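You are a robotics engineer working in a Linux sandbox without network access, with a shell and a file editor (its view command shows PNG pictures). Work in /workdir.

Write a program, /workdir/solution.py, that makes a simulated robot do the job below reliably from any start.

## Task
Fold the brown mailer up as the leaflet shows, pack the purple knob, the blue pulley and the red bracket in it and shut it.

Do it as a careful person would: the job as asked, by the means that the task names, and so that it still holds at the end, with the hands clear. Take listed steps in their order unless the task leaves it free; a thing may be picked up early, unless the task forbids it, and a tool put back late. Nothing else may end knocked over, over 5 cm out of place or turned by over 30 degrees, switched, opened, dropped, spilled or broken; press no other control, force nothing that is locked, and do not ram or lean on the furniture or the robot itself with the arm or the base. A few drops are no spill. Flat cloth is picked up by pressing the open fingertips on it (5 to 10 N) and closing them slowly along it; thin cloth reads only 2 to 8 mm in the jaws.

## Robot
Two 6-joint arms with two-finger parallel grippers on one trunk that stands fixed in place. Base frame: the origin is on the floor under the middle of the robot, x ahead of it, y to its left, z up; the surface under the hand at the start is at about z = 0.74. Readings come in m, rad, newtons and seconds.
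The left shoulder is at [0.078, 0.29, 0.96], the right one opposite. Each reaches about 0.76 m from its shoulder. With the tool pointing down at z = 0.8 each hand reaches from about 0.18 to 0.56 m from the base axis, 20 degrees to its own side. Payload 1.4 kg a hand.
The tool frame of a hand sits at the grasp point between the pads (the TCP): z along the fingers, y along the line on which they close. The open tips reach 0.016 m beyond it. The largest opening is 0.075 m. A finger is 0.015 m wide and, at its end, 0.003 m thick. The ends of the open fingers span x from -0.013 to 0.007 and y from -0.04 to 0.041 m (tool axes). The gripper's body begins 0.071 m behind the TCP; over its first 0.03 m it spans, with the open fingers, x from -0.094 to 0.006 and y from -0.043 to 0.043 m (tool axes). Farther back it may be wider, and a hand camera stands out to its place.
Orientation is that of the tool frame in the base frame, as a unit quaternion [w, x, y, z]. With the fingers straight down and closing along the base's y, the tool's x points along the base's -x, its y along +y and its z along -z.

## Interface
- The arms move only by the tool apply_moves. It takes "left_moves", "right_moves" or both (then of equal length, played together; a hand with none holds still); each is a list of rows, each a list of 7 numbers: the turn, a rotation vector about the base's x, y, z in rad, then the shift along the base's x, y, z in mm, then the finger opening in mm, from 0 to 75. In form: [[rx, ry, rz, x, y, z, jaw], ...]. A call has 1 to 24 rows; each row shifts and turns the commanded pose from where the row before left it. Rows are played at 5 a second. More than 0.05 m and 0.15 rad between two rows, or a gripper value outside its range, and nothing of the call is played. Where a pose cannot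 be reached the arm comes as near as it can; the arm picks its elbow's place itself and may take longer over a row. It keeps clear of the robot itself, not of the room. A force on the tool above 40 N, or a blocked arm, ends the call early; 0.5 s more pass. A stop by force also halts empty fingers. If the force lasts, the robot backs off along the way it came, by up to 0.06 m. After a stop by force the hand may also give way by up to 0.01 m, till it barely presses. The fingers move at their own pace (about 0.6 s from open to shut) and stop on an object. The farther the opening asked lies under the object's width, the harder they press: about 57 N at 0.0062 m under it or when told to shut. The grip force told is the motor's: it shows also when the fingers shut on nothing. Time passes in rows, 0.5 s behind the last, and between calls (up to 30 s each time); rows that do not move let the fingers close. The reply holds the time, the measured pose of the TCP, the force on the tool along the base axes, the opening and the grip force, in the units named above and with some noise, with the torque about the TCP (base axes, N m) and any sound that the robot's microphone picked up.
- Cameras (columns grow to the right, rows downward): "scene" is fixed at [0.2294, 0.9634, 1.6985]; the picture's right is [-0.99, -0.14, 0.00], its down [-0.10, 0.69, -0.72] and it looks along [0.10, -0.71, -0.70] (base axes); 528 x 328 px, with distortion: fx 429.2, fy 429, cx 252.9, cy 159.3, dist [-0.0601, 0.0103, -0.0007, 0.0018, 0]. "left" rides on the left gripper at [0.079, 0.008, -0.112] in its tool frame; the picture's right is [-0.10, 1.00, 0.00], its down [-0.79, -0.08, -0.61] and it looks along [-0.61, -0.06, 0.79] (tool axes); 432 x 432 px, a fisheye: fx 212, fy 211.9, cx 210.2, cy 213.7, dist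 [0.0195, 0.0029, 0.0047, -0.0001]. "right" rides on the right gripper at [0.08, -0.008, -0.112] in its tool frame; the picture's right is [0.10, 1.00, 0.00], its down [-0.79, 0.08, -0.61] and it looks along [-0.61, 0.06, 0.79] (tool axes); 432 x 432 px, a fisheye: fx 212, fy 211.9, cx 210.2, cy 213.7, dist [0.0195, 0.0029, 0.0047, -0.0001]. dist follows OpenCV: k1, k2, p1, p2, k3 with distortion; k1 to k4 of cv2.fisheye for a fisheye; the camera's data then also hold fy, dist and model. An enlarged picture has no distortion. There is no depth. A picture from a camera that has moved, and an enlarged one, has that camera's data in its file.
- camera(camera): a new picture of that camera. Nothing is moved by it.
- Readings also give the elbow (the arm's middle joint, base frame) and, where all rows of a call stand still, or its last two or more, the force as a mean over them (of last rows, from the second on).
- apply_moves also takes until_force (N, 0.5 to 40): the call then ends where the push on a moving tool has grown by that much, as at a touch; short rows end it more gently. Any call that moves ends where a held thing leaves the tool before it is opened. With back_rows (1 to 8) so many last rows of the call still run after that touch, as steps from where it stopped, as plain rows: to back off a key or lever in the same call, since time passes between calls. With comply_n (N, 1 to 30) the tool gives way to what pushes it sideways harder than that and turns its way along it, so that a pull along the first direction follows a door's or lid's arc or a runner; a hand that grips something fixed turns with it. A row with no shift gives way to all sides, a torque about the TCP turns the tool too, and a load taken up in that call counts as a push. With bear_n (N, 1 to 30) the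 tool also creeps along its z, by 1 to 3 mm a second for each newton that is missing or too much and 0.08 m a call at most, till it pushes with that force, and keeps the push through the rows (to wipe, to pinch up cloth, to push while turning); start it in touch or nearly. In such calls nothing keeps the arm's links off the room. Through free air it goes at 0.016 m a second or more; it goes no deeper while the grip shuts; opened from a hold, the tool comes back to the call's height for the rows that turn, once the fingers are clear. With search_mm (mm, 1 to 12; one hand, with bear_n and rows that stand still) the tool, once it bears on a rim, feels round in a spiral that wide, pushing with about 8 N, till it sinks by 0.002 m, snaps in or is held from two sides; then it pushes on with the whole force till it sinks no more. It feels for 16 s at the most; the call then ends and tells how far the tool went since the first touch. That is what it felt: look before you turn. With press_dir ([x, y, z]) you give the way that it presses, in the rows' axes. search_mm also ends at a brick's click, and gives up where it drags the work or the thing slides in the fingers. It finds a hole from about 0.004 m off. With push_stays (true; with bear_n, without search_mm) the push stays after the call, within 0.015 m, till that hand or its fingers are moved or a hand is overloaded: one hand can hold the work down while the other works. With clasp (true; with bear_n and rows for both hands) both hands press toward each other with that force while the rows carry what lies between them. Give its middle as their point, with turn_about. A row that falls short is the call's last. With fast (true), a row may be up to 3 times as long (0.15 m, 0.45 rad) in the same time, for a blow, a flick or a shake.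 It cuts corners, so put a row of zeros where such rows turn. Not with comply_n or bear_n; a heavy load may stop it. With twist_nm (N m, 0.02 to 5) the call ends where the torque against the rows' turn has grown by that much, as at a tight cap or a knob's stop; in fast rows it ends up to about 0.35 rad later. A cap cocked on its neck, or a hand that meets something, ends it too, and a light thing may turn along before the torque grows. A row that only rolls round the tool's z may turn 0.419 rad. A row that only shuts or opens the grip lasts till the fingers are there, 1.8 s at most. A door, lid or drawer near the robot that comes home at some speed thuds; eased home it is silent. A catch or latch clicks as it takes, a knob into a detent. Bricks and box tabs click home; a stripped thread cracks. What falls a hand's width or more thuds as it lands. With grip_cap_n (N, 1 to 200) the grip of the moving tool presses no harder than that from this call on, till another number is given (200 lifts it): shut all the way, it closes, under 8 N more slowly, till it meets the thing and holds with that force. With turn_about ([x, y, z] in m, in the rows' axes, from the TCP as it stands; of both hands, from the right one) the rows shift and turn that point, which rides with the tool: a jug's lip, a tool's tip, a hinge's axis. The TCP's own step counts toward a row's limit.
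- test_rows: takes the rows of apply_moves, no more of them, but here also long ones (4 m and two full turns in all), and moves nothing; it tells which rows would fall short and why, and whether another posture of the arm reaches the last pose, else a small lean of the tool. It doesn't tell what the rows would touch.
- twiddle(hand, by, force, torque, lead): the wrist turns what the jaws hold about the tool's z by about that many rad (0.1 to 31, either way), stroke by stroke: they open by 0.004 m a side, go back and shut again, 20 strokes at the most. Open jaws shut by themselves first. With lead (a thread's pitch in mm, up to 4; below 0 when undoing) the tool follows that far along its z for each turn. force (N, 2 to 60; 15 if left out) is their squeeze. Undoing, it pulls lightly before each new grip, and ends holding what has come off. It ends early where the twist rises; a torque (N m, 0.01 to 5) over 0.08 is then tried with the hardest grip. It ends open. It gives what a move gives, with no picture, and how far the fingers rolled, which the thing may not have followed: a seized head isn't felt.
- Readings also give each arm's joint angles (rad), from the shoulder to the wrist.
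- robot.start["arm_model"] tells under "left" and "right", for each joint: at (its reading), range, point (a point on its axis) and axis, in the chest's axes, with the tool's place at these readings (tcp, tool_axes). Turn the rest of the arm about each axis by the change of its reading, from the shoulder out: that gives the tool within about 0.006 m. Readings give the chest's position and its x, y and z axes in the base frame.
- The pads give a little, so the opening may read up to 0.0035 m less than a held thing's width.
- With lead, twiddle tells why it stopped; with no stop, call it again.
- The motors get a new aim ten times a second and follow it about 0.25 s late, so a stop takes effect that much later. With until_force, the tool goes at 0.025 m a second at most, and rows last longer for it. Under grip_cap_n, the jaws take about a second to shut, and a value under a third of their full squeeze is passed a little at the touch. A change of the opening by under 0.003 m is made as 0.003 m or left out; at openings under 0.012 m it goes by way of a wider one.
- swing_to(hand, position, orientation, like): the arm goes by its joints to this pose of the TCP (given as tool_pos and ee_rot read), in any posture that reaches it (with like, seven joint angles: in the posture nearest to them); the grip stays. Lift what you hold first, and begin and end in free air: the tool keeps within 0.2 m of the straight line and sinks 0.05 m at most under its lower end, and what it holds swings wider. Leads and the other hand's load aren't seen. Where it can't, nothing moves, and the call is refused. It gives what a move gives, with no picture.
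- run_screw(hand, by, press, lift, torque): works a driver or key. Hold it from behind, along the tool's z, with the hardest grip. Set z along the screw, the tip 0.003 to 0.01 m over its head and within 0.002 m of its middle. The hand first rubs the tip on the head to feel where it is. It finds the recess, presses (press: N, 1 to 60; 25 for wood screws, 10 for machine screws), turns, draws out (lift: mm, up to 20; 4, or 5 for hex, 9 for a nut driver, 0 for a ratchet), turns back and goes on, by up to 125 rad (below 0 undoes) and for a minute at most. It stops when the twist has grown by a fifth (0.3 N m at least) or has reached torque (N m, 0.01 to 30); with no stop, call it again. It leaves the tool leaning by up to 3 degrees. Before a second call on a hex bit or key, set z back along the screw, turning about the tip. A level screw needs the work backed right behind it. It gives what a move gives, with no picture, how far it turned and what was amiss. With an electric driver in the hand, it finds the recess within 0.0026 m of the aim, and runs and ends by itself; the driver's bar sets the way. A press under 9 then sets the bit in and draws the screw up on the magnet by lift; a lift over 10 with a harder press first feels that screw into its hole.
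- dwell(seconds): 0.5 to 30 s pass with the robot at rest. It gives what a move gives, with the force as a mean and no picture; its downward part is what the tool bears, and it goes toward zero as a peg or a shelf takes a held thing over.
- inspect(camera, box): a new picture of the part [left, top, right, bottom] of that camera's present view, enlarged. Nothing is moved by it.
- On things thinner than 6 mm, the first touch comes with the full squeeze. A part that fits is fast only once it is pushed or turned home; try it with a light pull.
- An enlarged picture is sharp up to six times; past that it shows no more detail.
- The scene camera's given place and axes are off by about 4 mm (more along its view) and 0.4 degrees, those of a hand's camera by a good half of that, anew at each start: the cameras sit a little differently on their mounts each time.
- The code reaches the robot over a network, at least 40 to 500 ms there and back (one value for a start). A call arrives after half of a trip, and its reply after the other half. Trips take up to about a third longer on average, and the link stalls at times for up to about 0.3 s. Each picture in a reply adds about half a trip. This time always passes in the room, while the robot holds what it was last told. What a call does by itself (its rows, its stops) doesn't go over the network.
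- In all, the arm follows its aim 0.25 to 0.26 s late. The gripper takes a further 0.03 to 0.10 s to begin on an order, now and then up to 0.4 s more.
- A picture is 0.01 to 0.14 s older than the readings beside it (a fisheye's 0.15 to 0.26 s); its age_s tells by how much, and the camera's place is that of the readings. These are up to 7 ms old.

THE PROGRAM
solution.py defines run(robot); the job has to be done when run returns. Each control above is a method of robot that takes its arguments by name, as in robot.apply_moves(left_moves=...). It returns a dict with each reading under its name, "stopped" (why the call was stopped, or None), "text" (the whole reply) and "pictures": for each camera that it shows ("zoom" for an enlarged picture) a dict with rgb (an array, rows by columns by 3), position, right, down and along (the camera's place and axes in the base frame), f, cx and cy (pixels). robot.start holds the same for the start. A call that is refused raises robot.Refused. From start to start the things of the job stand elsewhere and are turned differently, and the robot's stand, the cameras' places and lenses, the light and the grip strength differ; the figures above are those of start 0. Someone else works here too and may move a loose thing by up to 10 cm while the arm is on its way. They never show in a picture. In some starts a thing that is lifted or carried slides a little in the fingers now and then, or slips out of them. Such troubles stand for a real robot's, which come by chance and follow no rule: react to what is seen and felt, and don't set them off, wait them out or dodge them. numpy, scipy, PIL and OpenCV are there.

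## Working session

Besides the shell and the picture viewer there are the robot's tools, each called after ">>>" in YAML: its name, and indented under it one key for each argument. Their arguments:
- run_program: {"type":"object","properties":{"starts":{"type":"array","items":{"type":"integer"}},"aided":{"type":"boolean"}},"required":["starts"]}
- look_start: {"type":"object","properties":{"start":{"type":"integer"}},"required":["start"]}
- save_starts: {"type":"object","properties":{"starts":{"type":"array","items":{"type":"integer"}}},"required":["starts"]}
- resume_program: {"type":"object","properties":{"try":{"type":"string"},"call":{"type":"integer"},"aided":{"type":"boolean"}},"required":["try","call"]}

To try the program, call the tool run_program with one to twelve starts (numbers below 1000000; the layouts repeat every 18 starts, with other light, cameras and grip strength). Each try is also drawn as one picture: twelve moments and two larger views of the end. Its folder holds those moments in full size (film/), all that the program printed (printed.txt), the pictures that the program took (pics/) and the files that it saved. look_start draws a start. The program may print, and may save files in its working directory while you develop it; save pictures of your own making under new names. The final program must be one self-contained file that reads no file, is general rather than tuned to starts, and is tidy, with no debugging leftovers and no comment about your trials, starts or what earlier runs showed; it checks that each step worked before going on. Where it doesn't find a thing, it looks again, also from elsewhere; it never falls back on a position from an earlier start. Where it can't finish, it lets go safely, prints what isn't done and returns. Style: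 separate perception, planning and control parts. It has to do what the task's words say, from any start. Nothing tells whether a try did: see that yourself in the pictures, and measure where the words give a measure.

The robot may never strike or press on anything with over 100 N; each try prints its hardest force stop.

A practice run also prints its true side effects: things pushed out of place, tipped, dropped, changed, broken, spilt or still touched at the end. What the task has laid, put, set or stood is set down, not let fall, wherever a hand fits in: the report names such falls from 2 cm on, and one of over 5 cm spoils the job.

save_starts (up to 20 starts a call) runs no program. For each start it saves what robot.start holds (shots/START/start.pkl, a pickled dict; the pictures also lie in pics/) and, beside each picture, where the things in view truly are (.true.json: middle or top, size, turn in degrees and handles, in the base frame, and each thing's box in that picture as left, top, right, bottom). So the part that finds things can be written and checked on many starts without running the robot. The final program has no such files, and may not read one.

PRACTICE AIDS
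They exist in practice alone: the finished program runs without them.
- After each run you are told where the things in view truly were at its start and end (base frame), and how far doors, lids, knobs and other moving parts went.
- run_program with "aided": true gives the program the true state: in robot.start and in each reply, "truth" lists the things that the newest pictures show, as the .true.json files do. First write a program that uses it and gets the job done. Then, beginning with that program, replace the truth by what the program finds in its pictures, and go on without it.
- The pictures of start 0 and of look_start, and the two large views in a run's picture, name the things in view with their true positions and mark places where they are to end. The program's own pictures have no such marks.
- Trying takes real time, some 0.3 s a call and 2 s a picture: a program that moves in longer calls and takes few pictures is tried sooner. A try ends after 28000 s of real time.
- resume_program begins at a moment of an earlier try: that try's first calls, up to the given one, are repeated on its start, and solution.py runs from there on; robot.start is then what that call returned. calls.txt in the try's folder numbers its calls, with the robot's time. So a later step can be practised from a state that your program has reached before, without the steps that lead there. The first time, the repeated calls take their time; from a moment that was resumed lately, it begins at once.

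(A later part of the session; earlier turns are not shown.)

```bash
cd /workdir && cat src/5_planning.py src/6_bench.py
```

```text
# ======================================================================================
# Planning
# ======================================================================================

PAD_MIDDLE = np.array([-1.5, 0, TIP])


def attitude(yaw, lean_u=0, lean_v=0):
    """The tool pointing down with the blade's back at this yaw, its body then leaned toward u and v."""
    return rotation(np.radians([-lean_v, lean_u, 0])) @ rot_z(yaw) @ TOOL_DOWN


def square_attitude(yaw, lean_u=0, lean_v=0):
    """Like attitude, but at a yaw of 90 the pads stay parallel to the creases that run along v."""
    return rot_y(lean_u) @ rot_x(-lean_v) @ rot_z(yaw) @ TOOL_DOWN


def tip_pose(point, turn, jaw=0, finger=0):
    """The tool with one fingertip (0: the middle of both) over a point, its lowest corner at the point's height."""
    tip = PAD_MIDDLE + [0, finger * jaw / 2, 0]
    sides = (tip[1], tip[1] + 2.5 * finger) if finger else (-jaw / 2 - 2.5, jaw / 2 + 2.5)
    place = point - turn @ tip
    place[2] = point[2] - min((turn @ [x, y, TIP])[2] for x in (-7, 4) for y in sides)
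    return make_pose(turn, place)


def behind(panel, folds, spot, turn, jaw=0, finger=0, gap=0):
    """The tool whose finger touches a panel's outer face, with the fingertip over a spot of the panel."""
    frame = panel_pose(panel, folds)
    tool = make_pose(turn, transform(frame, [*spot, 0]) - turn @ (PAD_MIDDLE + [0, finger * jaw / 2, 0]))
    points = transform(inverse(frame) @ tool, finger_points(jaw, finger))
    depth = points[in_polygon(points, PANELS[panel].outline), 2].max()
    return shift(*(-(depth + gap) * frame[:3, 2])) @ tool


def tilt(angle):
    """The box frame with its front raised about the back crease."""
    return turn_about((BACK_U, 0, CARD / 2), (0, 1, 0), angle)


def viewing(camera, target):
    """The tool whose camera stands at one point and sees another, clear of its own fingers."""
    line = np.subtract(target, camera)
    lean = np.degrees(np.arctan2(np.hypot(line[0], line[1]), -line[2])) - 8
    turn = rot_z(np.degrees(np.arctan2(line[1], line[0]))) @ attitude(0, -lean)
    return make_pose(turn, camera - turn @ [79, 0, -112])


class Reach:
    """Makes aims for one hand from poses in a frame, as the left hand sees it."""

    def __init__(self, hand, frame):
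        self.mirror = np.eye(4) if hand.side > 0 else MIRROR
        self.frame = frame @ self.mirror

    def vector(self, vector):
        return self.frame[:3, :3] @ np.asarray(vector, float)

    def local(self, pose):
        return inverse(self.frame) @ pose @ self.mirror

    def pose(self, tool, jaw=0, push=NO_PUSH, step=14):
        return Aim(self.frame @ tool @ self.mirror, jaw, self.vector(push), step)

    def tip(self, point, turn, jaw=0, finger=0, push=NO_PUSH, step=30):
        return self.pose(tip_pose(point, turn, jaw, finger), jaw, push, step)

    def beside(self, aim, offset, step=30):
        return Aim(shift(*self.vector(offset)) @ aim.pose, aim.jaw, step=step)


class WingGrip:
    """The poses of a hand that pinches the lid's wing and so steers the lid and the back wall.

    The pads turn on the card as the wall comes up: 'twist' is the tool's turn about them.
    """

    PAD = np.array([-3, 0, 5.0])

    def __init__(self, hand):
        self.hand = hand
        self.along, self.aside = 182.0, 0.0

    def tool(self, back, wing, twist, lid=0):
        turn = rot_x(-90) @ rot_y(twist) @ TOOL_DOWN
        grip = make_pose(turn, [self.along, 120, CARD / 2] - turn @ self.PAD)
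        return shift(y=self.aside) @ panel_pose("wing", {"back": back, "lid": lid, "wing": wing}) @ grip

    def aim(self, frame, back, wing, twist, lid=0, push=NO_PUSH, jaw=0, step=14):
        return Reach(self.hand, frame).pose(self.tool(back, wing, twist, lid), jaw, push, step)

    def pry(self, frame, v, z, push=NO_PUSH, step=30):
        """The outer finger's pad at the flat wing's edge."""
        return Reach(self.hand, frame).tip((197, v, z), attitude(0, -18, 8), 46, 1, push, step)

    def fork(self, frame, v, z, push=NO_PUSH, step=8):
        """The open jaws round the wing's raised edge; the place is that of the lower fingertip."""
        turn = self.tool(0, 35, self.first_twist(frame))[:3, :3]
        return Reach(self.hand, frame).pose(make_pose(turn, [185, v, z] - turn @ (PAD_MIDDLE + [0, 25, 0])), 50, push, step)

    def pinch(self, frame):
        return self.aim(frame, 0, 35, self.first_twist(frame))

    def raising(self, room, frames, back, wing=None, lid=0):
        """The aims for this angle of the back wall in each frame, with one twist that the arm can keep in all."""
        wing = np.interp(back, [20, 45, 60, 75, 98], [35, 30, 25, 18, 10]) if wing is None else wing
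        wanted = np.interp(back, [20, 45, 55, 75, 98], [-14, -5, 10, 18, 22])
        best, best_merit = None, -np.inf
        for twist in sorted(range(-35, 51, 5), key=lambda option: abs(option - wanted)):
            if 10 - 0.4 * abs(twist - wanted) > best_merit:
                aims = [self.aim(frame, back, wing, twist, lid) for frame in frames]
                merit = min(room.margin(self.hand, aims), 10) - 0.4 * abs(twist - wanted)
                if merit > best_merit:
                    best, best_merit = aims, merit
        return best

    def first_twist(self, frame):
        """The wrist cannot point the fingers back at the robot."""
        return -14 + np.clip(self.hand.side * heading(frame) + 5, -20, 0)

    def refit(self, frame, back, wing):
        """Takes over where the pads truly sit, given the folds that the hand was sent to make."""
        true = transform(Reach(self.hand, frame).local(self.hand.tool()), self.PAD)
        planned = transform(self.tool(back, wing, 0), self.PAD)
        radii = [np.hypot(point[0] - BACK_U, point[2] - CARD / 2) for point in (true, planned)]
        self.along += np.clip(radii[0] - radii[1], -6, 6)
        self.aside += np.clip(true[1] - planned[1], -12, 12)


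class FrontGrip:
    """The poses of a hand that pinches the front wall."""

    SPOT = 70

    def __init__(self, hand, v=SPOT):
        self.hand = hand
        turn = rot_y(-90) @ square_attitude(-90, 0, 22)
        self.grip = make_pose(turn, [-92, v, CARD / 2] - turn @ PAD_MIDDLE)

    def aim(self, frame, front, push=NO_PUSH, jaw=0, step=14):
        return Reach(self.hand, frame).pose(panel_pose("front", {"front": front}) @ self.grip, jaw, push, step)

    def refit(self, frame):
        """Takes over where the pads truly sit; returns the wall's angle, which is that of the pads."""
        tool = Reach(self.hand, frame).local(self.hand.tool())
        front = np.degrees(np.arctan2(tool[0, 1], tool[2, 1]))
        self.grip = inverse(panel_pose("front", {"front": front})) @ tool
        return front


def curl_pose(outer, top, inner, lean_v, jaw=0, gap=None):
    """The tool whose inner finger leads the inner wall round, and its opening.

    With a gap, the jaws open until the other finger stands that far off the outer wall.
    """
    folds = {"outer": outer, "top": top, "inner": inner}
    turn = attitude(0, np.interp(outer + top, [60, 135], [-12, -24]), lean_v)
    for _ in range(1 if gap is None else 4):
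        tool = behind("inner", folds, (-22, INNER_V + 42), turn, jaw, -1)
        if gap is not None:
            points = transform(tool, finger_points(jaw, 1))
            low = points[points[:, 2] < max(60, points[:, 2].min() + 1)]
            jaw = float(np.clip(jaw + (99.7 + gap - low[:, 1].min()) / cosd(lean_v), 0, 74))
    return tool, jaw


def cage_pose(back, lid, tuck, lean_u, depth, jaw=None):
    """The tool with one fingertip on the tuck flap, so far from its crease, and the other finger on the lid."""
    folds = {"back": back, "lid": lid, "tuck": tuck}
    turn = square_attitude(-90, lean_u, 26)
    across = turn[:, 1] * np.sign(turn[0, 1])
    fingertip = transform(panel_pose("tuck", folds), [TUCK_U + depth, -10, 0])
    if jaw is None:
        frame = panel_pose("lid", folds)
        to_corner = transform(frame, [240, -10, 0]) - fingertip
        jaw = float(np.clip(max(to_corner @ frame[:3, 2] / (across @ frame[:3, 2]), to_corner @ across), 8, 74))
    return make_pose(turn, fingertip + across * jaw / 2 - turn @ PAD_MIDDLE), jaw


def pressing(hand, frame, u, v, turn, force):
    """The aims above a spot of the mailer, close over it, on it and pressing it; the attitude is in base axes."""
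    reach = Reach(hand, shift(*transform(Reach(hand, frame).frame, (u, v, 0))))
    return [reach.tip((0, 0, 30), turn), reach.tip((0, 0, 9), turn, step=11), reach.tip((0, 0, CARD), turn, step=3.5),
            reach.tip((0, 0, CARD), turn, push=down(force))]


def pressing_lid(hand, frame):
    return pressing(hand, frame, 165, 24, attitude(0, -18, 22), 19)


def pressing_floor(hand, frame):
    """The way of holding the floor down that fits between the trunk and the rising lid."""
    return pressing(hand, frame, max(-30, 268 - frame[0, 3]), 0, attitude(-90, -12, 30), 13)


def highest_back(helper, frame):
    """How far the back wall can rise before the lid meets the motor that stands out of the helper's wrist."""
    _, points, axes = helper.kinematics.chain(helper.joints)
    u, _, z = transform(inverse(frame) @ helper.arm.base, points[4] + np.outer((46, -46), axes[4])).T
    to_motor = np.degrees(np.arctan2(z, u - BACK_U)).min()
    return 92 if to_motor > 95 else to_motor - 13


@dataclass(frozen=True)
class Grasp:
    """How a hand stands on a part: its yaw in base axes, how far ahead of the part's middle, and its leans.

    'lean' is toward the hand's camera, 'cant' to its left.
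    """
    hand: Hand
    yaw: float
    ahead: float
    lean: float
    cant: float = 0.0

    def overreach(self):
        """How far the fingertips lie ahead of the part's middle, when the leaning pads are on their spot."""
        return self.ahead + 7 * sind(self.lean)

    def aim(self, place, height, jaw=0, push=NO_PUSH, step=30):
        tip = np.r_[place[:2], TABLE + height] + self.overreach() * rot_z(self.yaw)[:, 0]
        return Aim(tip_pose(tip, rot_z(self.yaw) @ attitude(0, -self.lean, self.cant)), jaw, np.array(push), step)

    def way_from(self, start, place, height, jaw=0, step=30):
        """The aims that lead over a place, turning the way round that the wrist can go."""
        halfway = replace(self, yaw=(heading(start.pose) + self.yaw) / 2)
        return [halfway.aim((transform(start.pose, PAD_MIDDLE) + np.r_[place[:2], 0]) / 2, height, jaw, step=step),
                self.aim(place, height, jaw, step=step)]


class Room:
    """What the arms keep clear of: the trunk, all that is not bare mat, loose parts and the open box."""

    TRUNK_FRONT, TRUNK_TOP = 160, 850
    BOX_BLOCKS = (((0, 0, 0), (66, 102, 62)), ((72, 0, 0), (24, 138, 235)))
    PACKING_LEAN, OPENING, HOVER = 28, 64, 105
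    LEANS = (28, 14, 38, 0)

    def __init__(self, mat, parts=(), box=None):
        self.mat, self.parts, self.box = mat, list(parts), box

    def clearance(self, points):
        height, on_mat = points[:, 2] - TABLE, self.mat.depth(points)
        gaps = [np.maximum(on_mat, height - np.clip(70 - 0.8 * on_mat, 70, 150)),
                np.linalg.norm(np.maximum(points[:, ::2] - [self.TRUNK_FRONT, self.TRUNK_TOP], 0), axis=1) - 30]
        gaps += [np.maximum(np.linalg.norm(points[:, :2] - part[:2, 3], axis=1) - PART_RADIUS, height - PART_HEIGHT)
                 for part in self.parts]
        if self.box is not None:
            local = transform(inverse(self.box), points)
            gaps += [(np.abs(local - middle) - half).max(1) for middle, half in self.BOX_BLOCKS]
        return np.min(gaps, 0)

    def margin(self, hand, aims):
        """The least room in mm that the arm has at these aims; a degree to a joint's limit counts as 3 mm."""
        joints, margins = np.radians([20, 20, 90, 40, 90, 0]), []
        low, high = hand.kinematics.limits.T
        for aim in aims:
            joints, miss, lean = hand.arm.solve(aim.pose, joints)
            spare = np.degrees(np.minimum(joints - low, high - joints) - Arm.LIMIT_MARGIN).min()
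            axes = hand.kinematics.chain(joints)[1]
            margins += [3 * (spare - lean) - 20 * miss, self.clearance(transform(aim.pose, hand_points(aim.jaw))).min(),
                        self.clearance(np.linspace(axes[2], axes[3], 6)).min() - 35]
        return min(margins)

    def best_grasp(self, hand, place, grips, leans=LEANS, refused=()):
        """The grasp nearest to the one that packing needs that has room enough, and its margin."""
        def awkwardness(grasp):
            return 0.3 * abs(grasp.lean - self.PACKING_LEAN) + 0.04 * abs(grasp.yaw)

        best, best_margin, best_merit = None, 0, -np.inf
        for grasp in sorted((Grasp(hand, *grip, lean) for grip in grips for lean in leans), key=awkwardness):
            if 16 - awkwardness(grasp) <= best_merit:
                break
            if grasp in refused:
                continue
            aims = [grasp.aim(place, height, self.OPENING) for height in (2, self.HOVER)]
            if self.box is not None:
                aims += [aims[1].towards(beside_box(hand, self.box), share) for share in (0.3, 0.6)]
            margin = self.margin(hand, aims)
            if min(margin, 16) - awkwardness(grasp) > best_merit:
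                best, best_margin, best_merit = grasp, margin, min(margin, 16) - awkwardness(grasp)
        return best, best_margin

    def carrying_height(self, start, end):
        way = np.c_[np.linspace(start[:2], end[:2], 12), np.full(12, TABLE + 40)]
        return 40 if self.mat.depth(way).min() > 35 else 100


def within_reach(frame):
    """The frame from which the hands wait and look: the mailer's, but clear of the trunk."""
    return on_table(max(frame[0, 3], 370), frame[1, 3], np.clip(heading(frame), -5, 5))


def beside_box(hand, frame, jaw=0):
    return Reach(hand, within_reach(frame)).tip((-25, 245, Room.HOVER), attitude(0, -Room.PACKING_LEAN), jaw)


def packing_grasp(grasp, frame, slot):
    """The grasp that fits between the walls and the lid over a slot, and the place that the part gets by it."""
    placing = replace(grasp, yaw=heading(frame), lean=Room.PACKING_LEAN, cant=-0.12 * slot[1])
    tip_u = np.clip(slot[0] + placing.overreach(), -16, 7)
    return placing, transform(frame, (tip_u - placing.overreach(), slot[1], 0))


ANY_YAW = range(-100, 101, 20)


def grips_of(part, pose):
    """The tool's yaws in base axes at which a part can be held, each with its distance ahead."""
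    if part.grips is None:
        return [(yaw, 0) for yaw in ANY_YAW]
    return [((heading(pose) + yaw + 180) % 360 - 180, ahead) for yaw, ahead in part.grips]


class Layout:
    """Which hand leads, where the mailer lies for each side and for packing, and where the parts can wait."""

    FOLDING_X, PACKING_X = 395, 372
    FLAPS = prism([(u, side * v) for u, v in ((-120, 152), (-58, 222), (58, 222), (120, 152)) for side in (1, -1)], 0, 0)
    HAND_ROOM = prism(itertools.product((-130, 120), (0, 275)), 0, 0)

    def __init__(self, hands, mat, start):
        self.hands, self.mat, self.start, self.blank = hands, mat, start, TableMap()
        for polygon in OUTLINE.polygons(Box(start)):
            self.blank.mark_hull(polygon)
        self.leader, self.follower = max(itertools.permutations(hands), key=lambda pair: self.lead_margin(*pair, start))
        self.first, self.second = (self.folding_place(hand) for hand in (self.leader, self.follower))
        self.packing = on_table(self.PACKING_X, np.clip((self.first + self.second)[1, 3] / 2, -50, 50))
        self.busy = TableMap()
        for before, after in ((start, self.first), (self.first, self.second), (self.second, self.packing)):
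            for share in np.linspace(0.1, 1, 10):
                self.busy.mark_hull(transform(blend(before, after, share), self.FLAPS))
        for hand, place in ((self.leader, self.first), (self.follower, self.second)):
            self.busy.mark_hull(transform(Reach(hand, place).frame, self.HAND_ROOM))
        points = np.vstack([transform(aim.pose, hand_points(aim.jaw)) for aim in self.wing_aims(self.leader, start)])
        self.busy.mark_hull(points[points[:, 2] < TABLE + PART_HEIGHT + 10])

    @staticmethod
    def wing_aims(hand, start):
        grip = WingGrip(hand)
        return [grip.pry(start, 146, 0), grip.fork(start, 150, 30), grip.fork(start, 143, 2), grip.pinch(start),
                grip.aim(start, 75, 18, 20)]

    def lead_margin(self, hand, helper, start):
        room = Room(self.mat)
        return min(room.margin(hand, self.wing_aims(hand, start)),
                   room.margin(helper, pressing_lid(helper, start)[:1] + pressing_floor(helper, start)[:2]) + 10)

    def folding_place(self, hand):
        """Near the robot's middle, with bare mat under the flaps and nothing under the hand that folds a flap and its ears."""
        def zone(us, vs):
            return np.array([(u, hand.side * v, 0) for u in range(*us, 15) for v in range(*vs, 10)])

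        free = self.mat.with_near_side()
        zones = ((self.mat, zone((-90, 91), (-240, 231)), 1), (free, zone((-90, 91), (240, 351)), 1),
                 (free, zone((105, 136), (-90, 251)), 2), (free, zone((150, 196), (130, 251)), 0.5))

        def cost(place):
            taken = sum(weight * np.sum(area.depth(transform(place, points)) < 5) for area, points, weight in zones) / 900
            x, y = place[:2, 3]
            awkward = [(self.FOLDING_X - x) / 220, y / 1500, max(0, -hand.side * y - 90) / 350, heading(place) / 150]
            return taken + np.sum(np.square(awkward))

        return min((on_table(self.FOLDING_X - nearer, y, hand.side * yaw)
                    for nearer in (0, 15) for y in range(-180, 181, 5) for yaw in (0, 5)), key=cost)

    def hand_for(self, pose):
        return self.hands[int(pose[1, 3] < self.packing[1, 3])]

    def in_the_way(self, part, pose):
        later = Room(self.mat, box=self.packing)
        return (self.busy.depth(pose[:3, 3]) > -PART_RADIUS
                or later.best_grasp(self.hand_for(pose), pose[:3, 3], grips_of(part, pose))[1] < 0)

    def waiting_place(self, grasp, origin, others):
        """A free place near by, out of the way, where the part can be taken again; and how to set it down there."""
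        hand, spots = grasp.hand, TableMap.CELLS[::2, ::2].reshape(-1, 2)
        reach = np.linalg.norm(spots - hand.kinematics.points[0, :2], axis=1)
        spots = spots[(reach < 590) & (spots[:, 0] > 210) & (hand.side * (spots[:, 1] - self.packing[1, 3]) > 170)]
        free = np.min([self.mat.depth(spots), -self.busy.depth(spots), -self.blank.depth(spots)]
                      + [np.linalg.norm(spots - other[:2, 3], axis=1) - 45 for other in others], 0) - PART_RADIUS
        merits = np.minimum(free, 15) - np.linalg.norm(spots - origin[:2], axis=1) / 40
        later, options = Room(self.mat, others, self.packing), []
        for index in np.argsort(-merits)[:40]:
            setting, margin = later.best_grasp(hand, spots[index], [(yaw, grasp.ahead) for yaw in ANY_YAW], (grasp.lean,))
            options.append((min(margin, free[index]), spots[index], setting))
            if options[-1][0] > 10:
                break
        return max(options, key=lambda option: option[0])[1:]


# ======================================================================================
# The bench: looking and moving with a belief of where things are
# ======================================================================================

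LOOKOUT = viewing((-110, 260, 260), (20, 0, 80))
PAST_WING = viewing((-120, 50, 300), (30, 75, 90))
ONE_CARD = (1.3, 4.0)
DOUBLE_WALL = (6.5, 10.5)
A_PART = (12, 49)


class Bench:
    """The robot at its work, and what it believes of the mailer and the parts."""

    def __init__(self, robot):
        self.driver = Driver(robot)
        self.hands = self.driver.hands
        self.box = Box(on_table(325, 50))
        self.parts = {}
        self.mat = TableMap()
        self.unsure, self.settled, self.farthest = set(), set(), {}

    def other(self, hand):
        return self.hands[hand.side > 0]

    def reach(self, hand):
        return Reach(hand, self.box.pose)

    def move(self, aims, wait=0, pose=None, grip=FULL_GRIP, **folds):
        """Moves the hands; the mailer is expected to take this pose and these folds."""
        self.unsure.update(folds)
        self.driver.move(aims, wait, grip)
        self.expect(pose, **folds)

    def expect(self, pose=None, **folds):
        self.box = Box(self.box.pose if pose is None else pose, {**self.box.folds, **folds})
        self.unsure.update(folds)
        self.farthest.update({crease: max(angle, self.farthest.get(crease, 0)) for crease, angle in folds.items()})

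    def settle(self, **folds):
        """These creases are locked and need no more looking at."""
        self.expect(**folds)
        self.settled.update(folds)

    def confirm_hold(self, hand, thing, widths):
        if not widths[0] < hand.width < widths[1]:
            raise Setback(f"the {hand.name} hand missed the {thing}: it closed to {hand.width:.1f} mm")
        hand.hold = Hold(thing, hand.width, hand.tool()[2, 3] if thing in self.parts else None)

    def release(self, hand, jaw=30, distance=60):
        hand.hold = None
        opened = hand.aim.eased().but(jaw=jaw)
        self.move({hand: [hand.aim.eased(), opened, opened, opened.backed_off(distance)]})

    def withdraw(self):
        """Lowers what the hands hold to the table, lets go and draws both hands back."""
        def drop(hand):
            if hand.hold is None:
                return 0
            if hand.hold.height:
                return hand.aim.pose[2, 3] - hand.hold.height
            return min(transform(self.box.pose, (u, 0, 0))[2] for u in (-BACK_U, BACK_U)) - TABLE

        lowered = {hand: Aim(shift(z=-max(0, drop(hand))) @ hand.aim.pose, hand.aim.jaw, step=10) for hand in self.hands}
        opened = {hand: aim.but(jaw=np.clip(hand.width + 12, 30, 75)) for hand, aim in lowered.items()}
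        holders = [hand for hand in self.hands if hand.hold]
        for hand in holders:
            hand.hold = None
        for group in ([hand for hand in self.hands if hand not in holders], holders):
            if group:
                self.move({hand: [lowered[hand], opened[hand], opened[hand], opened[hand].backed_off(70)] for hand in group})

    def come_forward(self, hand):
        """A hand that is behind the raised lid goes round its wing."""
        reach = Reach(hand, laid_flat(self.box.pose))
        u, v, z = reach.local(hand.aim.pose)[:3, 3]
        if u > 30 and self.box["back"] > 25:
            aside = reach.beside(hand.aim, (0, max(0, 270 - v), max(0, 150 - z)))
            self.move({hand: [aside, reach.beside(beside_box(hand, self.box.pose, aside.jaw), (0, 25, 45))]})

    def take_stock(self):
        """With no hand on it, the card may have sprung back by over a third, and slid."""
        loose = [crease for crease in self.farthest if crease not in self.settled]
        self.expect(**{crease: min(self.box[crease], 90) for crease in loose})
        sprung = self.box.folded(**{crease: min(self.box[crease], max(0.62 * (self.farthest[crease] - 11), 0)) for crease in loose})
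        for hand in self.hands:
            self.come_forward(hand)
        self.look_out(self.hands, others=[sprung, sprung.placed(sprung.pose @ shift(x=22))])

    def look(self, hands, spread=ON_TABLE, others=()):
        """Takes pictures from where these hands are and fits the mailer to them, from the belief and from other guesses."""
        pictures = [self.driver.picture(hand) for hand in hands]
        guesses = [box.placed(laid_flat(box.pose)) if spread == ON_TABLE else box for box in (self.box, *others)]
        held = {"front" for hand in self.hands if hand.hold and hand.hold.thing == "front wall"}
        creases = [crease for crease in PANELS if crease in self.box.folds and crease not in self.settled | held]
        sighting = max((refit_box(pictures, guess, spread, creases, [crease for crease in creases if crease in self.unsure])
                        for guess in guesses), key=merit_of)
        if not convincing(sighting):
            raise Setback("the mailer is not to be made out")
        self.box, self.unsure = sighting.box, set()
        if spread == ON_TABLE:
            self.box = self.box.placed(laid_flat(self.box.pose))

    def look_out(self, hands, view=LOOKOUT, others=()):
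        """Looks at the mailer from above its sides."""
        self.move({hand: [Reach(hand, within_reach(self.box.pose)).pose(view, hand.aim.jaw, step=40)] for hand in hands}, wait=1)
        for hand in hands:
            if hand.astray or np.linalg.norm(hand.tip_error()) > 8:
                self.driver.restate(hand)
        self.look(hands, others=others)


class Survey:
    """Finds the flat mailer and the parts, and calibrates both arms on the mailer's outline."""

    # The TCP's place over the mailer and the tool's attitude.
    VIEWS = (((20, 120, 120), (-10, 0, 25)), ((10, 135, 110), (-90, -10, 0)), ((30, 135, 130), (-60, -8, 44)),
             ((20, 110, 130), (-30, 8, 0)), ((50, 130, 135), (0, -25, 6)), ((20, 170, 160), (80, 0, 45)))
    FIRST_REACHES = (28, 24, 20, 16, 11, 7, 5, 3, 3)

    def __init__(self, bench):
        self.bench = bench
        self.pictures = []

    def calibrate(self):
        bench, driver = self.bench, self.bench.driver
        self.find_blank()
        x, y = bench.box.pose[:2, 3]
        centre = on_table(np.clip(x + 30, 330, 405), np.clip(y, -60, 100))
        for hand in bench.hands:
            hand.arm.sightings.clear()
        self.pictures, misses = [], {}
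        bench.move({hand: [Reach(hand, centre).pose(make_pose(TOOL_DOWN, (0, 170, 210)), 75, step=40)] for hand in bench.hands})
        for place, angles in self.VIEWS:
            view = make_pose(attitude(*angles), place)
            bench.move({hand: [Reach(hand, centre).pose(view, 75, step=40)] for hand in bench.hands}, wait=2)
            for hand in bench.hands:
                picture = driver.picture(hand)
                seen = self.sight_blank(picture, (60, 60, 16))
                if seen:
                    picture.pose = bench.box.pose @ inverse(seen.pose) @ picture.pose
                    misses[hand] = hand.learn(picture.pose)
                    self.pictures.append(picture)
        for hand in bench.hands:
            if len(misses.get(hand, [])) > 4 and misses[hand].max() > 6:
                misses[hand] = hand.arm.forget_worst()
            if len(misses.get(hand, [])) < 4 or misses[hand].max() > 6:
                raise Setback("the pictures of the flat mailer disagree")
        for picture in self.pictures:
            bench.mat.mark_bare_mat(picture)
        for polygon in OUTLINE.polygons(bench.box):
            bench.mat.mark_hull(polygon, grow=1)

    def sight_blank(self, picture, spans):
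        """The flat mailer where a hand's picture shows it, or None."""
        for searched in (False, True):
            guess = search_box([picture], self.bench.box, spans, (30, 30, 16)) if searched else self.bench.box
            sighting = fit_box([picture], guess, UNCALIBRATED, reaches=self.FIRST_REACHES)
            if sighting.hits >= 75 and sighting.agreement >= 0.72:
                return sighting.box
        return None

    def find_blank(self):
        """The scene camera places the mailer best, where a hand's camera bears it out."""
        bench, spans = self.bench, (150, 300, 48)
        bench.box = Box(on_table(325, 50))
        scene = bench.driver.scene_picture()
        from_scene = fit_box([scene], search_box([scene], bench.box, spans, (30, 30, 16)), reaches=(12, 8, 5, 3, 3))
        from_hand = next(filter(None, (self.sight_blank(bench.driver.picture(hand), spans) for hand in bench.hands)), None)
        if convincing(from_scene) and (not from_hand or np.linalg.norm((from_hand.pose - from_scene.box.pose)[:3, 3]) < 70):
            bench.box = Box(laid_flat(from_scene.box.pose))
        elif from_hand:
            bench.box = Box(laid_flat(from_hand.pose))
        else:
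            raise Setback("the flat mailer is not in sight")

    def find_parts(self):
        for part in PARTS:
            pose = find_part(self.pictures, part, SEVERAL_SIGHTINGS)
            self.bench.parts[part.name] = self.search_part(part) if pose is None else pose
            self.bench.mat.mark_hull(transform(self.bench.parts[part.name], part.hull), grow=2)

    def search_part(self, part):
        """Looks over the table from one place after another."""
        bench, pictures = self.bench, []
        for hand in bench.hands:
            bench.come_forward(hand)
        for x, y, yaw in ((330, 230, 0), (330, 330, 40), (300, 200, -50), (260, 330, 70)):
            bench.move({hand: [Reach(hand, on_table(0, 0)).pose(make_pose(attitude(yaw), (x, y, 250)), 75, step=40)]
                        for hand in bench.hands})
            pictures += [bench.driver.picture(hand) for hand in bench.hands]
            pose = find_part(pictures, part, SEVERAL_SIGHTINGS)
            if pose is not None:
                return pose
        raise Setback(f"the {part.name} is not in sight")
```

```bash
cd /workdir && sed -n 1,260p src/7_steps.py
```

```text
# ======================================================================================
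# The steps of the job
# ======================================================================================


class LongWalls:
    """One hand steers the lid by a wing; the other holds the floor, creases the back wall and takes the front wall."""

    LIFT = 120

    def __init__(self, bench, hand, place):
        self.bench, self.hand, self.helper, self.place = bench, hand, bench.other(hand), place
        self.grip = WingGrip(hand)

    def steer(self, back, wing=0, lid=0, twist=30, frame=None, **options):
        return self.grip.aim(self.bench.box.pose if frame is None else frame, back, wing, twist, lid, **options)

    def take_wing(self):
        self.grip = WingGrip(self.hand)
        if self.bench.box["back"] < 25:
            self.pry_wing()
        else:
            self.pinch_raised_wing()
        self.bench.confirm_hold(self.hand, "wing", ONE_CARD)

    def pry_wing(self):
        """Pries the flat wing up by its edge, slips a finger under it and pinches it."""
        bench, hand, helper, grip = self.bench, self.hand, self.helper, self.grip
        before = bench.box.pose
        bench.move({hand: [bench.reach(hand).beside(grip.pry(before, 150, 100), (-45, 0, 0), 40)],
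                    helper: [bench.reach(helper).beside(pressing_lid(helper, before)[0], (-15, 50, 80), 40)]}, wait=1)
        bench.look(bench.hands)
        frame = bench.box.pose
        if not near(frame, before, 25, 10):
            raise Setback("the mailer has been moved")

        def edge(*spot, **options):
            return grip.pry(frame, *spot, **options)

        holding = pressing_lid(helper, frame)
        bench.move({hand: [edge(145, 15), edge(145, 0, step=8), edge(145, 0, down(5))], helper: holding}, back=0)
        if bench.box[hand.own("wing")] < 9:
            seat = [edge(138, 0, (0, -3, -5)), edge(135, 0, (0, -6, -5)), edge(135, 0, (0, -9, -4)), edge(135, 0, (0, -9.5, -3))]
            arc = [edge(WING_V - 1 + 49 * cosd(angle), 49 * sind(angle), (0, -9.5, 0), 4) for angle in (4, 10, 20, 31, 42)]
            aims = seat + arc + [edge(128, 33), edge(146, 30)]
            bench.move({hand: aims, helper: [holding[-1].but(push=holding[-1].push - 0.4 * aim.push * (1, 1, 0)) for aim in aims]},
                       **hand.own_folds(wing=17))
        pinch = grip.pinch(frame)
        bench.move({hand: [edge(148, 25), grip.fork(frame, 152, 25, step=30), grip.fork(frame, 144, 2), grip.fork(frame, 143, 2, down(2)),
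                           grip.fork(frame, 130, 2, (0, -3, -1), 5), grip.fork(frame, 119, 7, (0, -2, 0), 5),
                           pinch.but(jaw=8, step=5), pinch]}, wait=3, **hand.own_folds(wing=35))

    def pinch_raised_wing(self):
        bench, hand, box = self.bench, self.hand, self.bench.box
        astride = self.grip.raising(Room(bench.mat), [box.pose], box["back"], box[hand.own("wing")], box["lid"])[0].but(jaw=44)
        off = astride.backed_off(55)
        bench.move({hand: [bench.reach(hand).beside(off, (-30, 20, 50)), off, astride, astride.but(jaw=10), astride.but(jaw=0)]}, wait=3)

    def bring_to_place(self):
        """Raises the lid clear of what stands behind it and slides the mailer to where both hands reach it well."""
        bench, hand, helper, room = self.bench, self.hand, self.helper, Room(self.bench.mat)
        self.take_wing()
        start, on_floor = bench.box.pose, pressing_floor(helper, bench.box.pose)
        bench.move({helper: [helper.aim.eased(), bench.reach(helper).beside(helper.aim, (0, 0, 25))] + on_floor})
        top = highest_back(helper, start)
        rising = [self.grip.raising(room, [start], back)[0] for back in np.linspace(20, top, 6)
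                  if back > min(bench.box["back"], top - 1)]
        carrying = self.grip.raising(room, [blend(start, self.place, share) for share in (0, 0.5, 1)], 55, 20)[0]
        bench.move({hand: rising}, back=top - 6, lid=6, **hand.own_folds(wing=10))
        bench.driver.dwell(8)
        bench.move({hand: self.grip.raising(room, [start], (top + 55) / 2) + [carrying]}, wait=2, back=50, lid=5, **hand.own_folds(wing=20))
        bench.move({helper: [on_floor[1], bench.reach(helper).beside(on_floor[1], (10, 50, 110))]})
        for _ in range(3):
            grip = inverse(bench.box.pose) @ hand.aim.pose
            way = [shift(z=3) @ blend(bench.box.pose, self.place, share) for share in (0.1, 0.5, 0.9)] + [self.place]
            bench.move({hand: [Aim(pose @ grip, step=12) for pose in way],
                        helper: [Reach(helper, self.place).pose(LOOKOUT, step=40)]}, wait=2, pose=self.place)
            bench.look([helper], SLIGHTLY_RAISED)
            bench.expect(laid_flat(bench.box.pose))
            if near(bench.box.pose, self.place, 15, 5):
                self.grip.refit(bench.box.pose, 55, 20)
                return
        raise Setback("the mailer does not follow the hand")

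    def crease_back(self):
        """Card springs back by almost half, so the wall is folded right over and pressed."""
        bench, hand, helper = self.bench, self.hand, self.helper
        reach = bench.reach(helper)
        turn = attitude(-30, -22, 25)
        on_floor = pressing(helper, bench.box.pose, -30, 0, turn, 17)
        bench.move({helper: [reach.tip((-50, 40, 100), turn)] + on_floor})
        bench.move({hand: [self.steer(75, 12, twist=25), self.steer(94, 4, push=down(3))]}, back=94, **hand.own_folds(wing=4))
        bench.move({hand: [self.steer(96, 4, push=down(6))],
                    helper: [on_floor[1], reach.tip((-42, 0, 22), turn), reach.tip((-70, 40, 60), turn),
                             reach.tip((-100, 190, 120), attitude(-40, -15, 30))]})
        turn = attitude(-55, 0, 22)
        bench.move({hand: [self.steer(back, 0, lid, push=down(6)) for back, lid in ((110, -2), (124, -4), (138, -6))],
                    helper: [reach.tip((-40, 240, 120), turn), reach.tip((45, 220, 90), turn)]},
                   back=133, **hand.own_folds(wing=0))

        def on_wall(back, force, gap=0):
            spot = transform(panel_pose("back", {"back": back}), [BACK_U + 49, 30, -gap]) + [4 * sind(back), 0, 0]
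            return reach.tip(spot, turn, push=force * np.array([-sind(back + 6), 0, cosd(back + 6)]), step=30 if gap else 8)

        bench.move({helper: [reach.tip((42, 130, 70), turn), on_wall(135, 0, 16), on_wall(136, 3)]})
        for back, force in ((141, 7), (145, 11), (149, 15), (153, 19)):
            bench.move({helper: [on_wall(back, force)], hand: [self.steer(back, -2, -6, push=(0.35 * force, 0, -4))]},
                       wait=6, back=back - 6)
        # Meanwhile the wing is bent back: if it stayed bent from the prying, it would catch the side flap.
        bench.move({hand: [self.steer(153, -22, -6).but(push=hand.aim.push)]})
        bench.driver.dwell(8)
        bench.move({hand: [self.steer(142, 0, -6, push=down(5))],
                    helper: [on_wall(146, 0), on_wall(140, 0, 25), reach.tip((36, 130, 70), turn), reach.tip((30, 230, 100), turn)]},
                   back=136, lid=-3, back_ear=-24, back_ear_r=-24)
        bench.move({hand: [self.steer(125, 0, -4, push=down(4)), self.steer(105, 0, -3, push=down(2)), self.steer(90, 2, -1)],
                    helper: [reach.tip((-60, 250, 160), turn)]}, back=90)
        bench.look_out([helper])
        self.grip.refit(bench.box.pose, 90, 2)

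    def fold_front(self):
        """The flat front wall can only be taken in the air; both hands fold it up as they set the mailer down."""
        bench, hand, helper = self.bench, self.hand, self.helper
        if not hand.hold:
            self.take_wing()
        start = bench.box.pose
        air = shift(-10, 15 * hand.side, self.LIFT) @ self.place @ make_pose(rot_z(18 * hand.side))
        bench.move({hand: [self.steer(78, 5, frame=shift(z=20) @ start), self.steer(69, 7, frame=shift(z=50) @ start),
                           self.steer(60, 8, frame=air, step=20)],
                    helper: [Reach(helper, air).pose(viewing((-170, 270, 150), (0, 0, 40)), 46, step=40)]},
                   wait=2, pose=shift(z=-12) @ air @ tilt(10), back=70)
        bench.look([helper], IN_THE_AIR)
        level = self.fork_front()
        grip = FrontGrip(helper)
        offset, steering, folding = inverse(air) @ level, [], []
        for share in np.linspace(0, 1, 15)[1:]:
            frame = blend(air, shift(z=self.LIFT) @ self.place, ramp(share, 0.3, 0.9))
            frame = shift(z=-self.LIFT * ramp(share, 0.3, 1)) @ frame
            steering.append(self.steer(60 + 24 * share, 8 - 5 * share, frame=frame, step=40))
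            frame = frame @ blend(offset, np.eye(4), min(1, 1.5 * share)) @ tilt(26 * (1 - share))
            folding.append(grip.aim(frame, np.interp(share, [0, 0.3, 0.8], [14, 50, 90]), step=40))
        bench.move({hand: steering, helper: folding}, pose=self.place, back=84, front=90)
        # In lightly shut jaws the card can turn, so that the floor comes to lie flat.
        bench.move({hand: [self.steer(84, -10, push=down(3))], helper: [folding[-1].but(push=down(7))]},
                   wait=8, grip=8, **hand.own_folds(wing=0))
        bench.release(hand)

    def fork_front(self):
        """Takes the front wall between the open jaws; returns the mailer's frame without its tilt."""
        bench, helper = self.bench, self.helper
        turn = square_attitude(-90, -50, 22)

        def frames():
            level = bench.box.pose @ tilt(-np.degrees(np.arcsin(-bench.box.pose[2, 0])))
            return level, transform(inverse(level) @ bench.box.panel("front"), [-120, FrontGrip.SPOT * helper.side, CARD / 2])

        def fork(ahead, up, step=30):
            level, edge = frames()
            tip = [edge[0] + ahead, FrontGrip.SPOT, edge[2] + up]
            return Reach(helper, level).pose(make_pose(turn, tip - turn @ PAD_MIDDLE), 46, step=step)

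        bench.move({helper: [fork(-45, 60), fork(-25, 25)]})
        bench.look([helper], IN_THE_AIR)
        level, seated = frames()[0], fork(28, 0, 10)
        pinch = FrontGrip(helper).aim(level @ tilt(26), 14)
        bench.move({helper: [fork(-16, 2), seated]})
        bench.move({helper: [seated.towards(pinch, 0.7).but(jaw=40), pinch.but(jaw=12), pinch]},
                   wait=3, pose=level @ tilt(26), back=84, front=14)
        bench.confirm_hold(helper, "front wall", ONE_CARD)
        return level


class SideWall:
    """One hand folds in the ears of its side, rolls the side flap over them and locks its tabs in the floor.

    A subclass says how the other hand holds the mailer meanwhile.
    """

    # An ear's angle, and the tool's attitude at that angle.
    EAR_ATTITUDES = {"front_ear": ((-15, 0, -2, 16), (55, 0, -17, 18), (152, 0, -22, 21)),
                     "back_ear": ((-65, 10, 6, 44), (-15, 10, -4, 44), (30, 25, -12, 44), (90, 68, -22, 41), (152, 68, -33, 41))}

    def __init__(self, bench, hand, place):
        self.bench, self.hand, self.helper, self.place = bench, hand, bench.other(hand), place
        self.clicks_before_rolling = None

    def fold(self):
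        """Goes on from the state that the pictures show."""
        self.hold_mailer()
        if self.clicks_before_rolling is None:
            self.fold_ears()
            self.lift_flap()
            self.fold_ears()
        if self.angle("outer") < 80:
            self.square_walls()
            self.roll()
        else:
            self.bench.move({self.hand: [self.astride(100, 130, 44), self.astride(88, 72, 44)]})
        self.lock()

    def angle(self, crease):
        return self.bench.box[self.hand.own(crease)]

    def walls(self):
        return {crease: self.bench.box[crease] for crease in ("front", "back", "lid")}

    def fold_ear(self, ear, approach, retreat, farthest, seconds):
        """Folds an ear far over and holds it there, so that it springs back to a right angle."""
        bench, hand, reach = self.bench, self.hand, self.bench.reach(self.hand)
        keys = np.array(self.EAR_ATTITUDES[ear], float)
        spot = (np.sign(PANELS[ear].outline[0, 0]) * (BACK_U + 30), WALL_V + 42)

        def push(angle, force=1.5):
            folds = {**self.walls(), ear: angle}
            tool = behind(ear, folds, spot, attitude(*(np.interp(angle, keys[:, 0], keys[:, k]) for k in (1, 2, 3))))
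            return reach.pose(tool, push=force * panel_pose(ear, folds)[:3, 2])

        start = min(self.angle(ear), 0)
        first, last = push(start - 20, 0), push(100, 0)
        bench.move({hand: [reach.beside(first, offset) for offset in approach] + [first]})
        angles = np.linspace(start, farthest, 10)
        bench.move({hand: [push(angle) for angle in angles]})
        if hand.is_caught():
            way_back = [push(angle, 0) for angle in angles[::-1]] + [first] + [reach.beside(first, offset) for offset in approach[::-1]]
            bench.move({hand: way_back}, **hand.own_folds(**{ear: start}))
            return
        bench.expect(**hand.own_folds(**{ear: farthest}))
        bench.driver.dwell(seconds)
        bench.move({hand: [push(125, 0), last, reach.beside(last, retreat)]}, **hand.own_folds(**{ear: 90}))

    def ears_are_in(self):
        return min(self.angle("front_ear"), self.angle("back_ear")) >= 70

    def fold_ears(self):
        bench = self.bench
        for _ in range(3):
            if self.ears_are_in():
                return
            if self.angle("front_ear") < 70:
                self.fold_ear("front_ear", [(0, 30, 90), (0, 10, 55)], (0, 20, 45), 152, 2)
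            if self.angle("back_ear") < 70:
                self.fold_ear("back_ear", [(-70, 70, 55), (0, 70, 55)], (-5, 50, 25), 160, 7)
                if "back" not in bench.settled:
                    bench.expect(back=bench.box["back"] - 12)
            bench.look_out([self.hand])
        if not self.ears_are_in():
            raise Setback(f"the {self.hand.name} ears do not stay in")

    def low(self, v, z, step=30):
        return self.bench.reach(self.hand).tip((-32, v, z), attitude(0, -10, np.interp(v, [205, 240], [46, 34])), step=step)

    def curl(self, outer, top=0, inner=0, lean=None, jaw=0, gap=None, force=0, step=12):
        lean = np.interp(outer, [30, 60, 90], [50, 45, 30]) if lean is None else lean
        tool, jaw = curl_pose(outer, top, inner, lean, jaw, gap)
        normal = panel_pose("inner", {"outer": outer, "top": top, "inner": inner})[:3, 2]
        return self.bench.reach(self.hand).pose(tool, jaw, force * normal, step)

    def astride(self, v, z, jaw, push=NO_PUSH, step=30):
        return self.bench.reach(self.hand).tip((-22, v, z), attitude(0, -24), jaw, push=push, step=step)

    def lift_flap(self):
```

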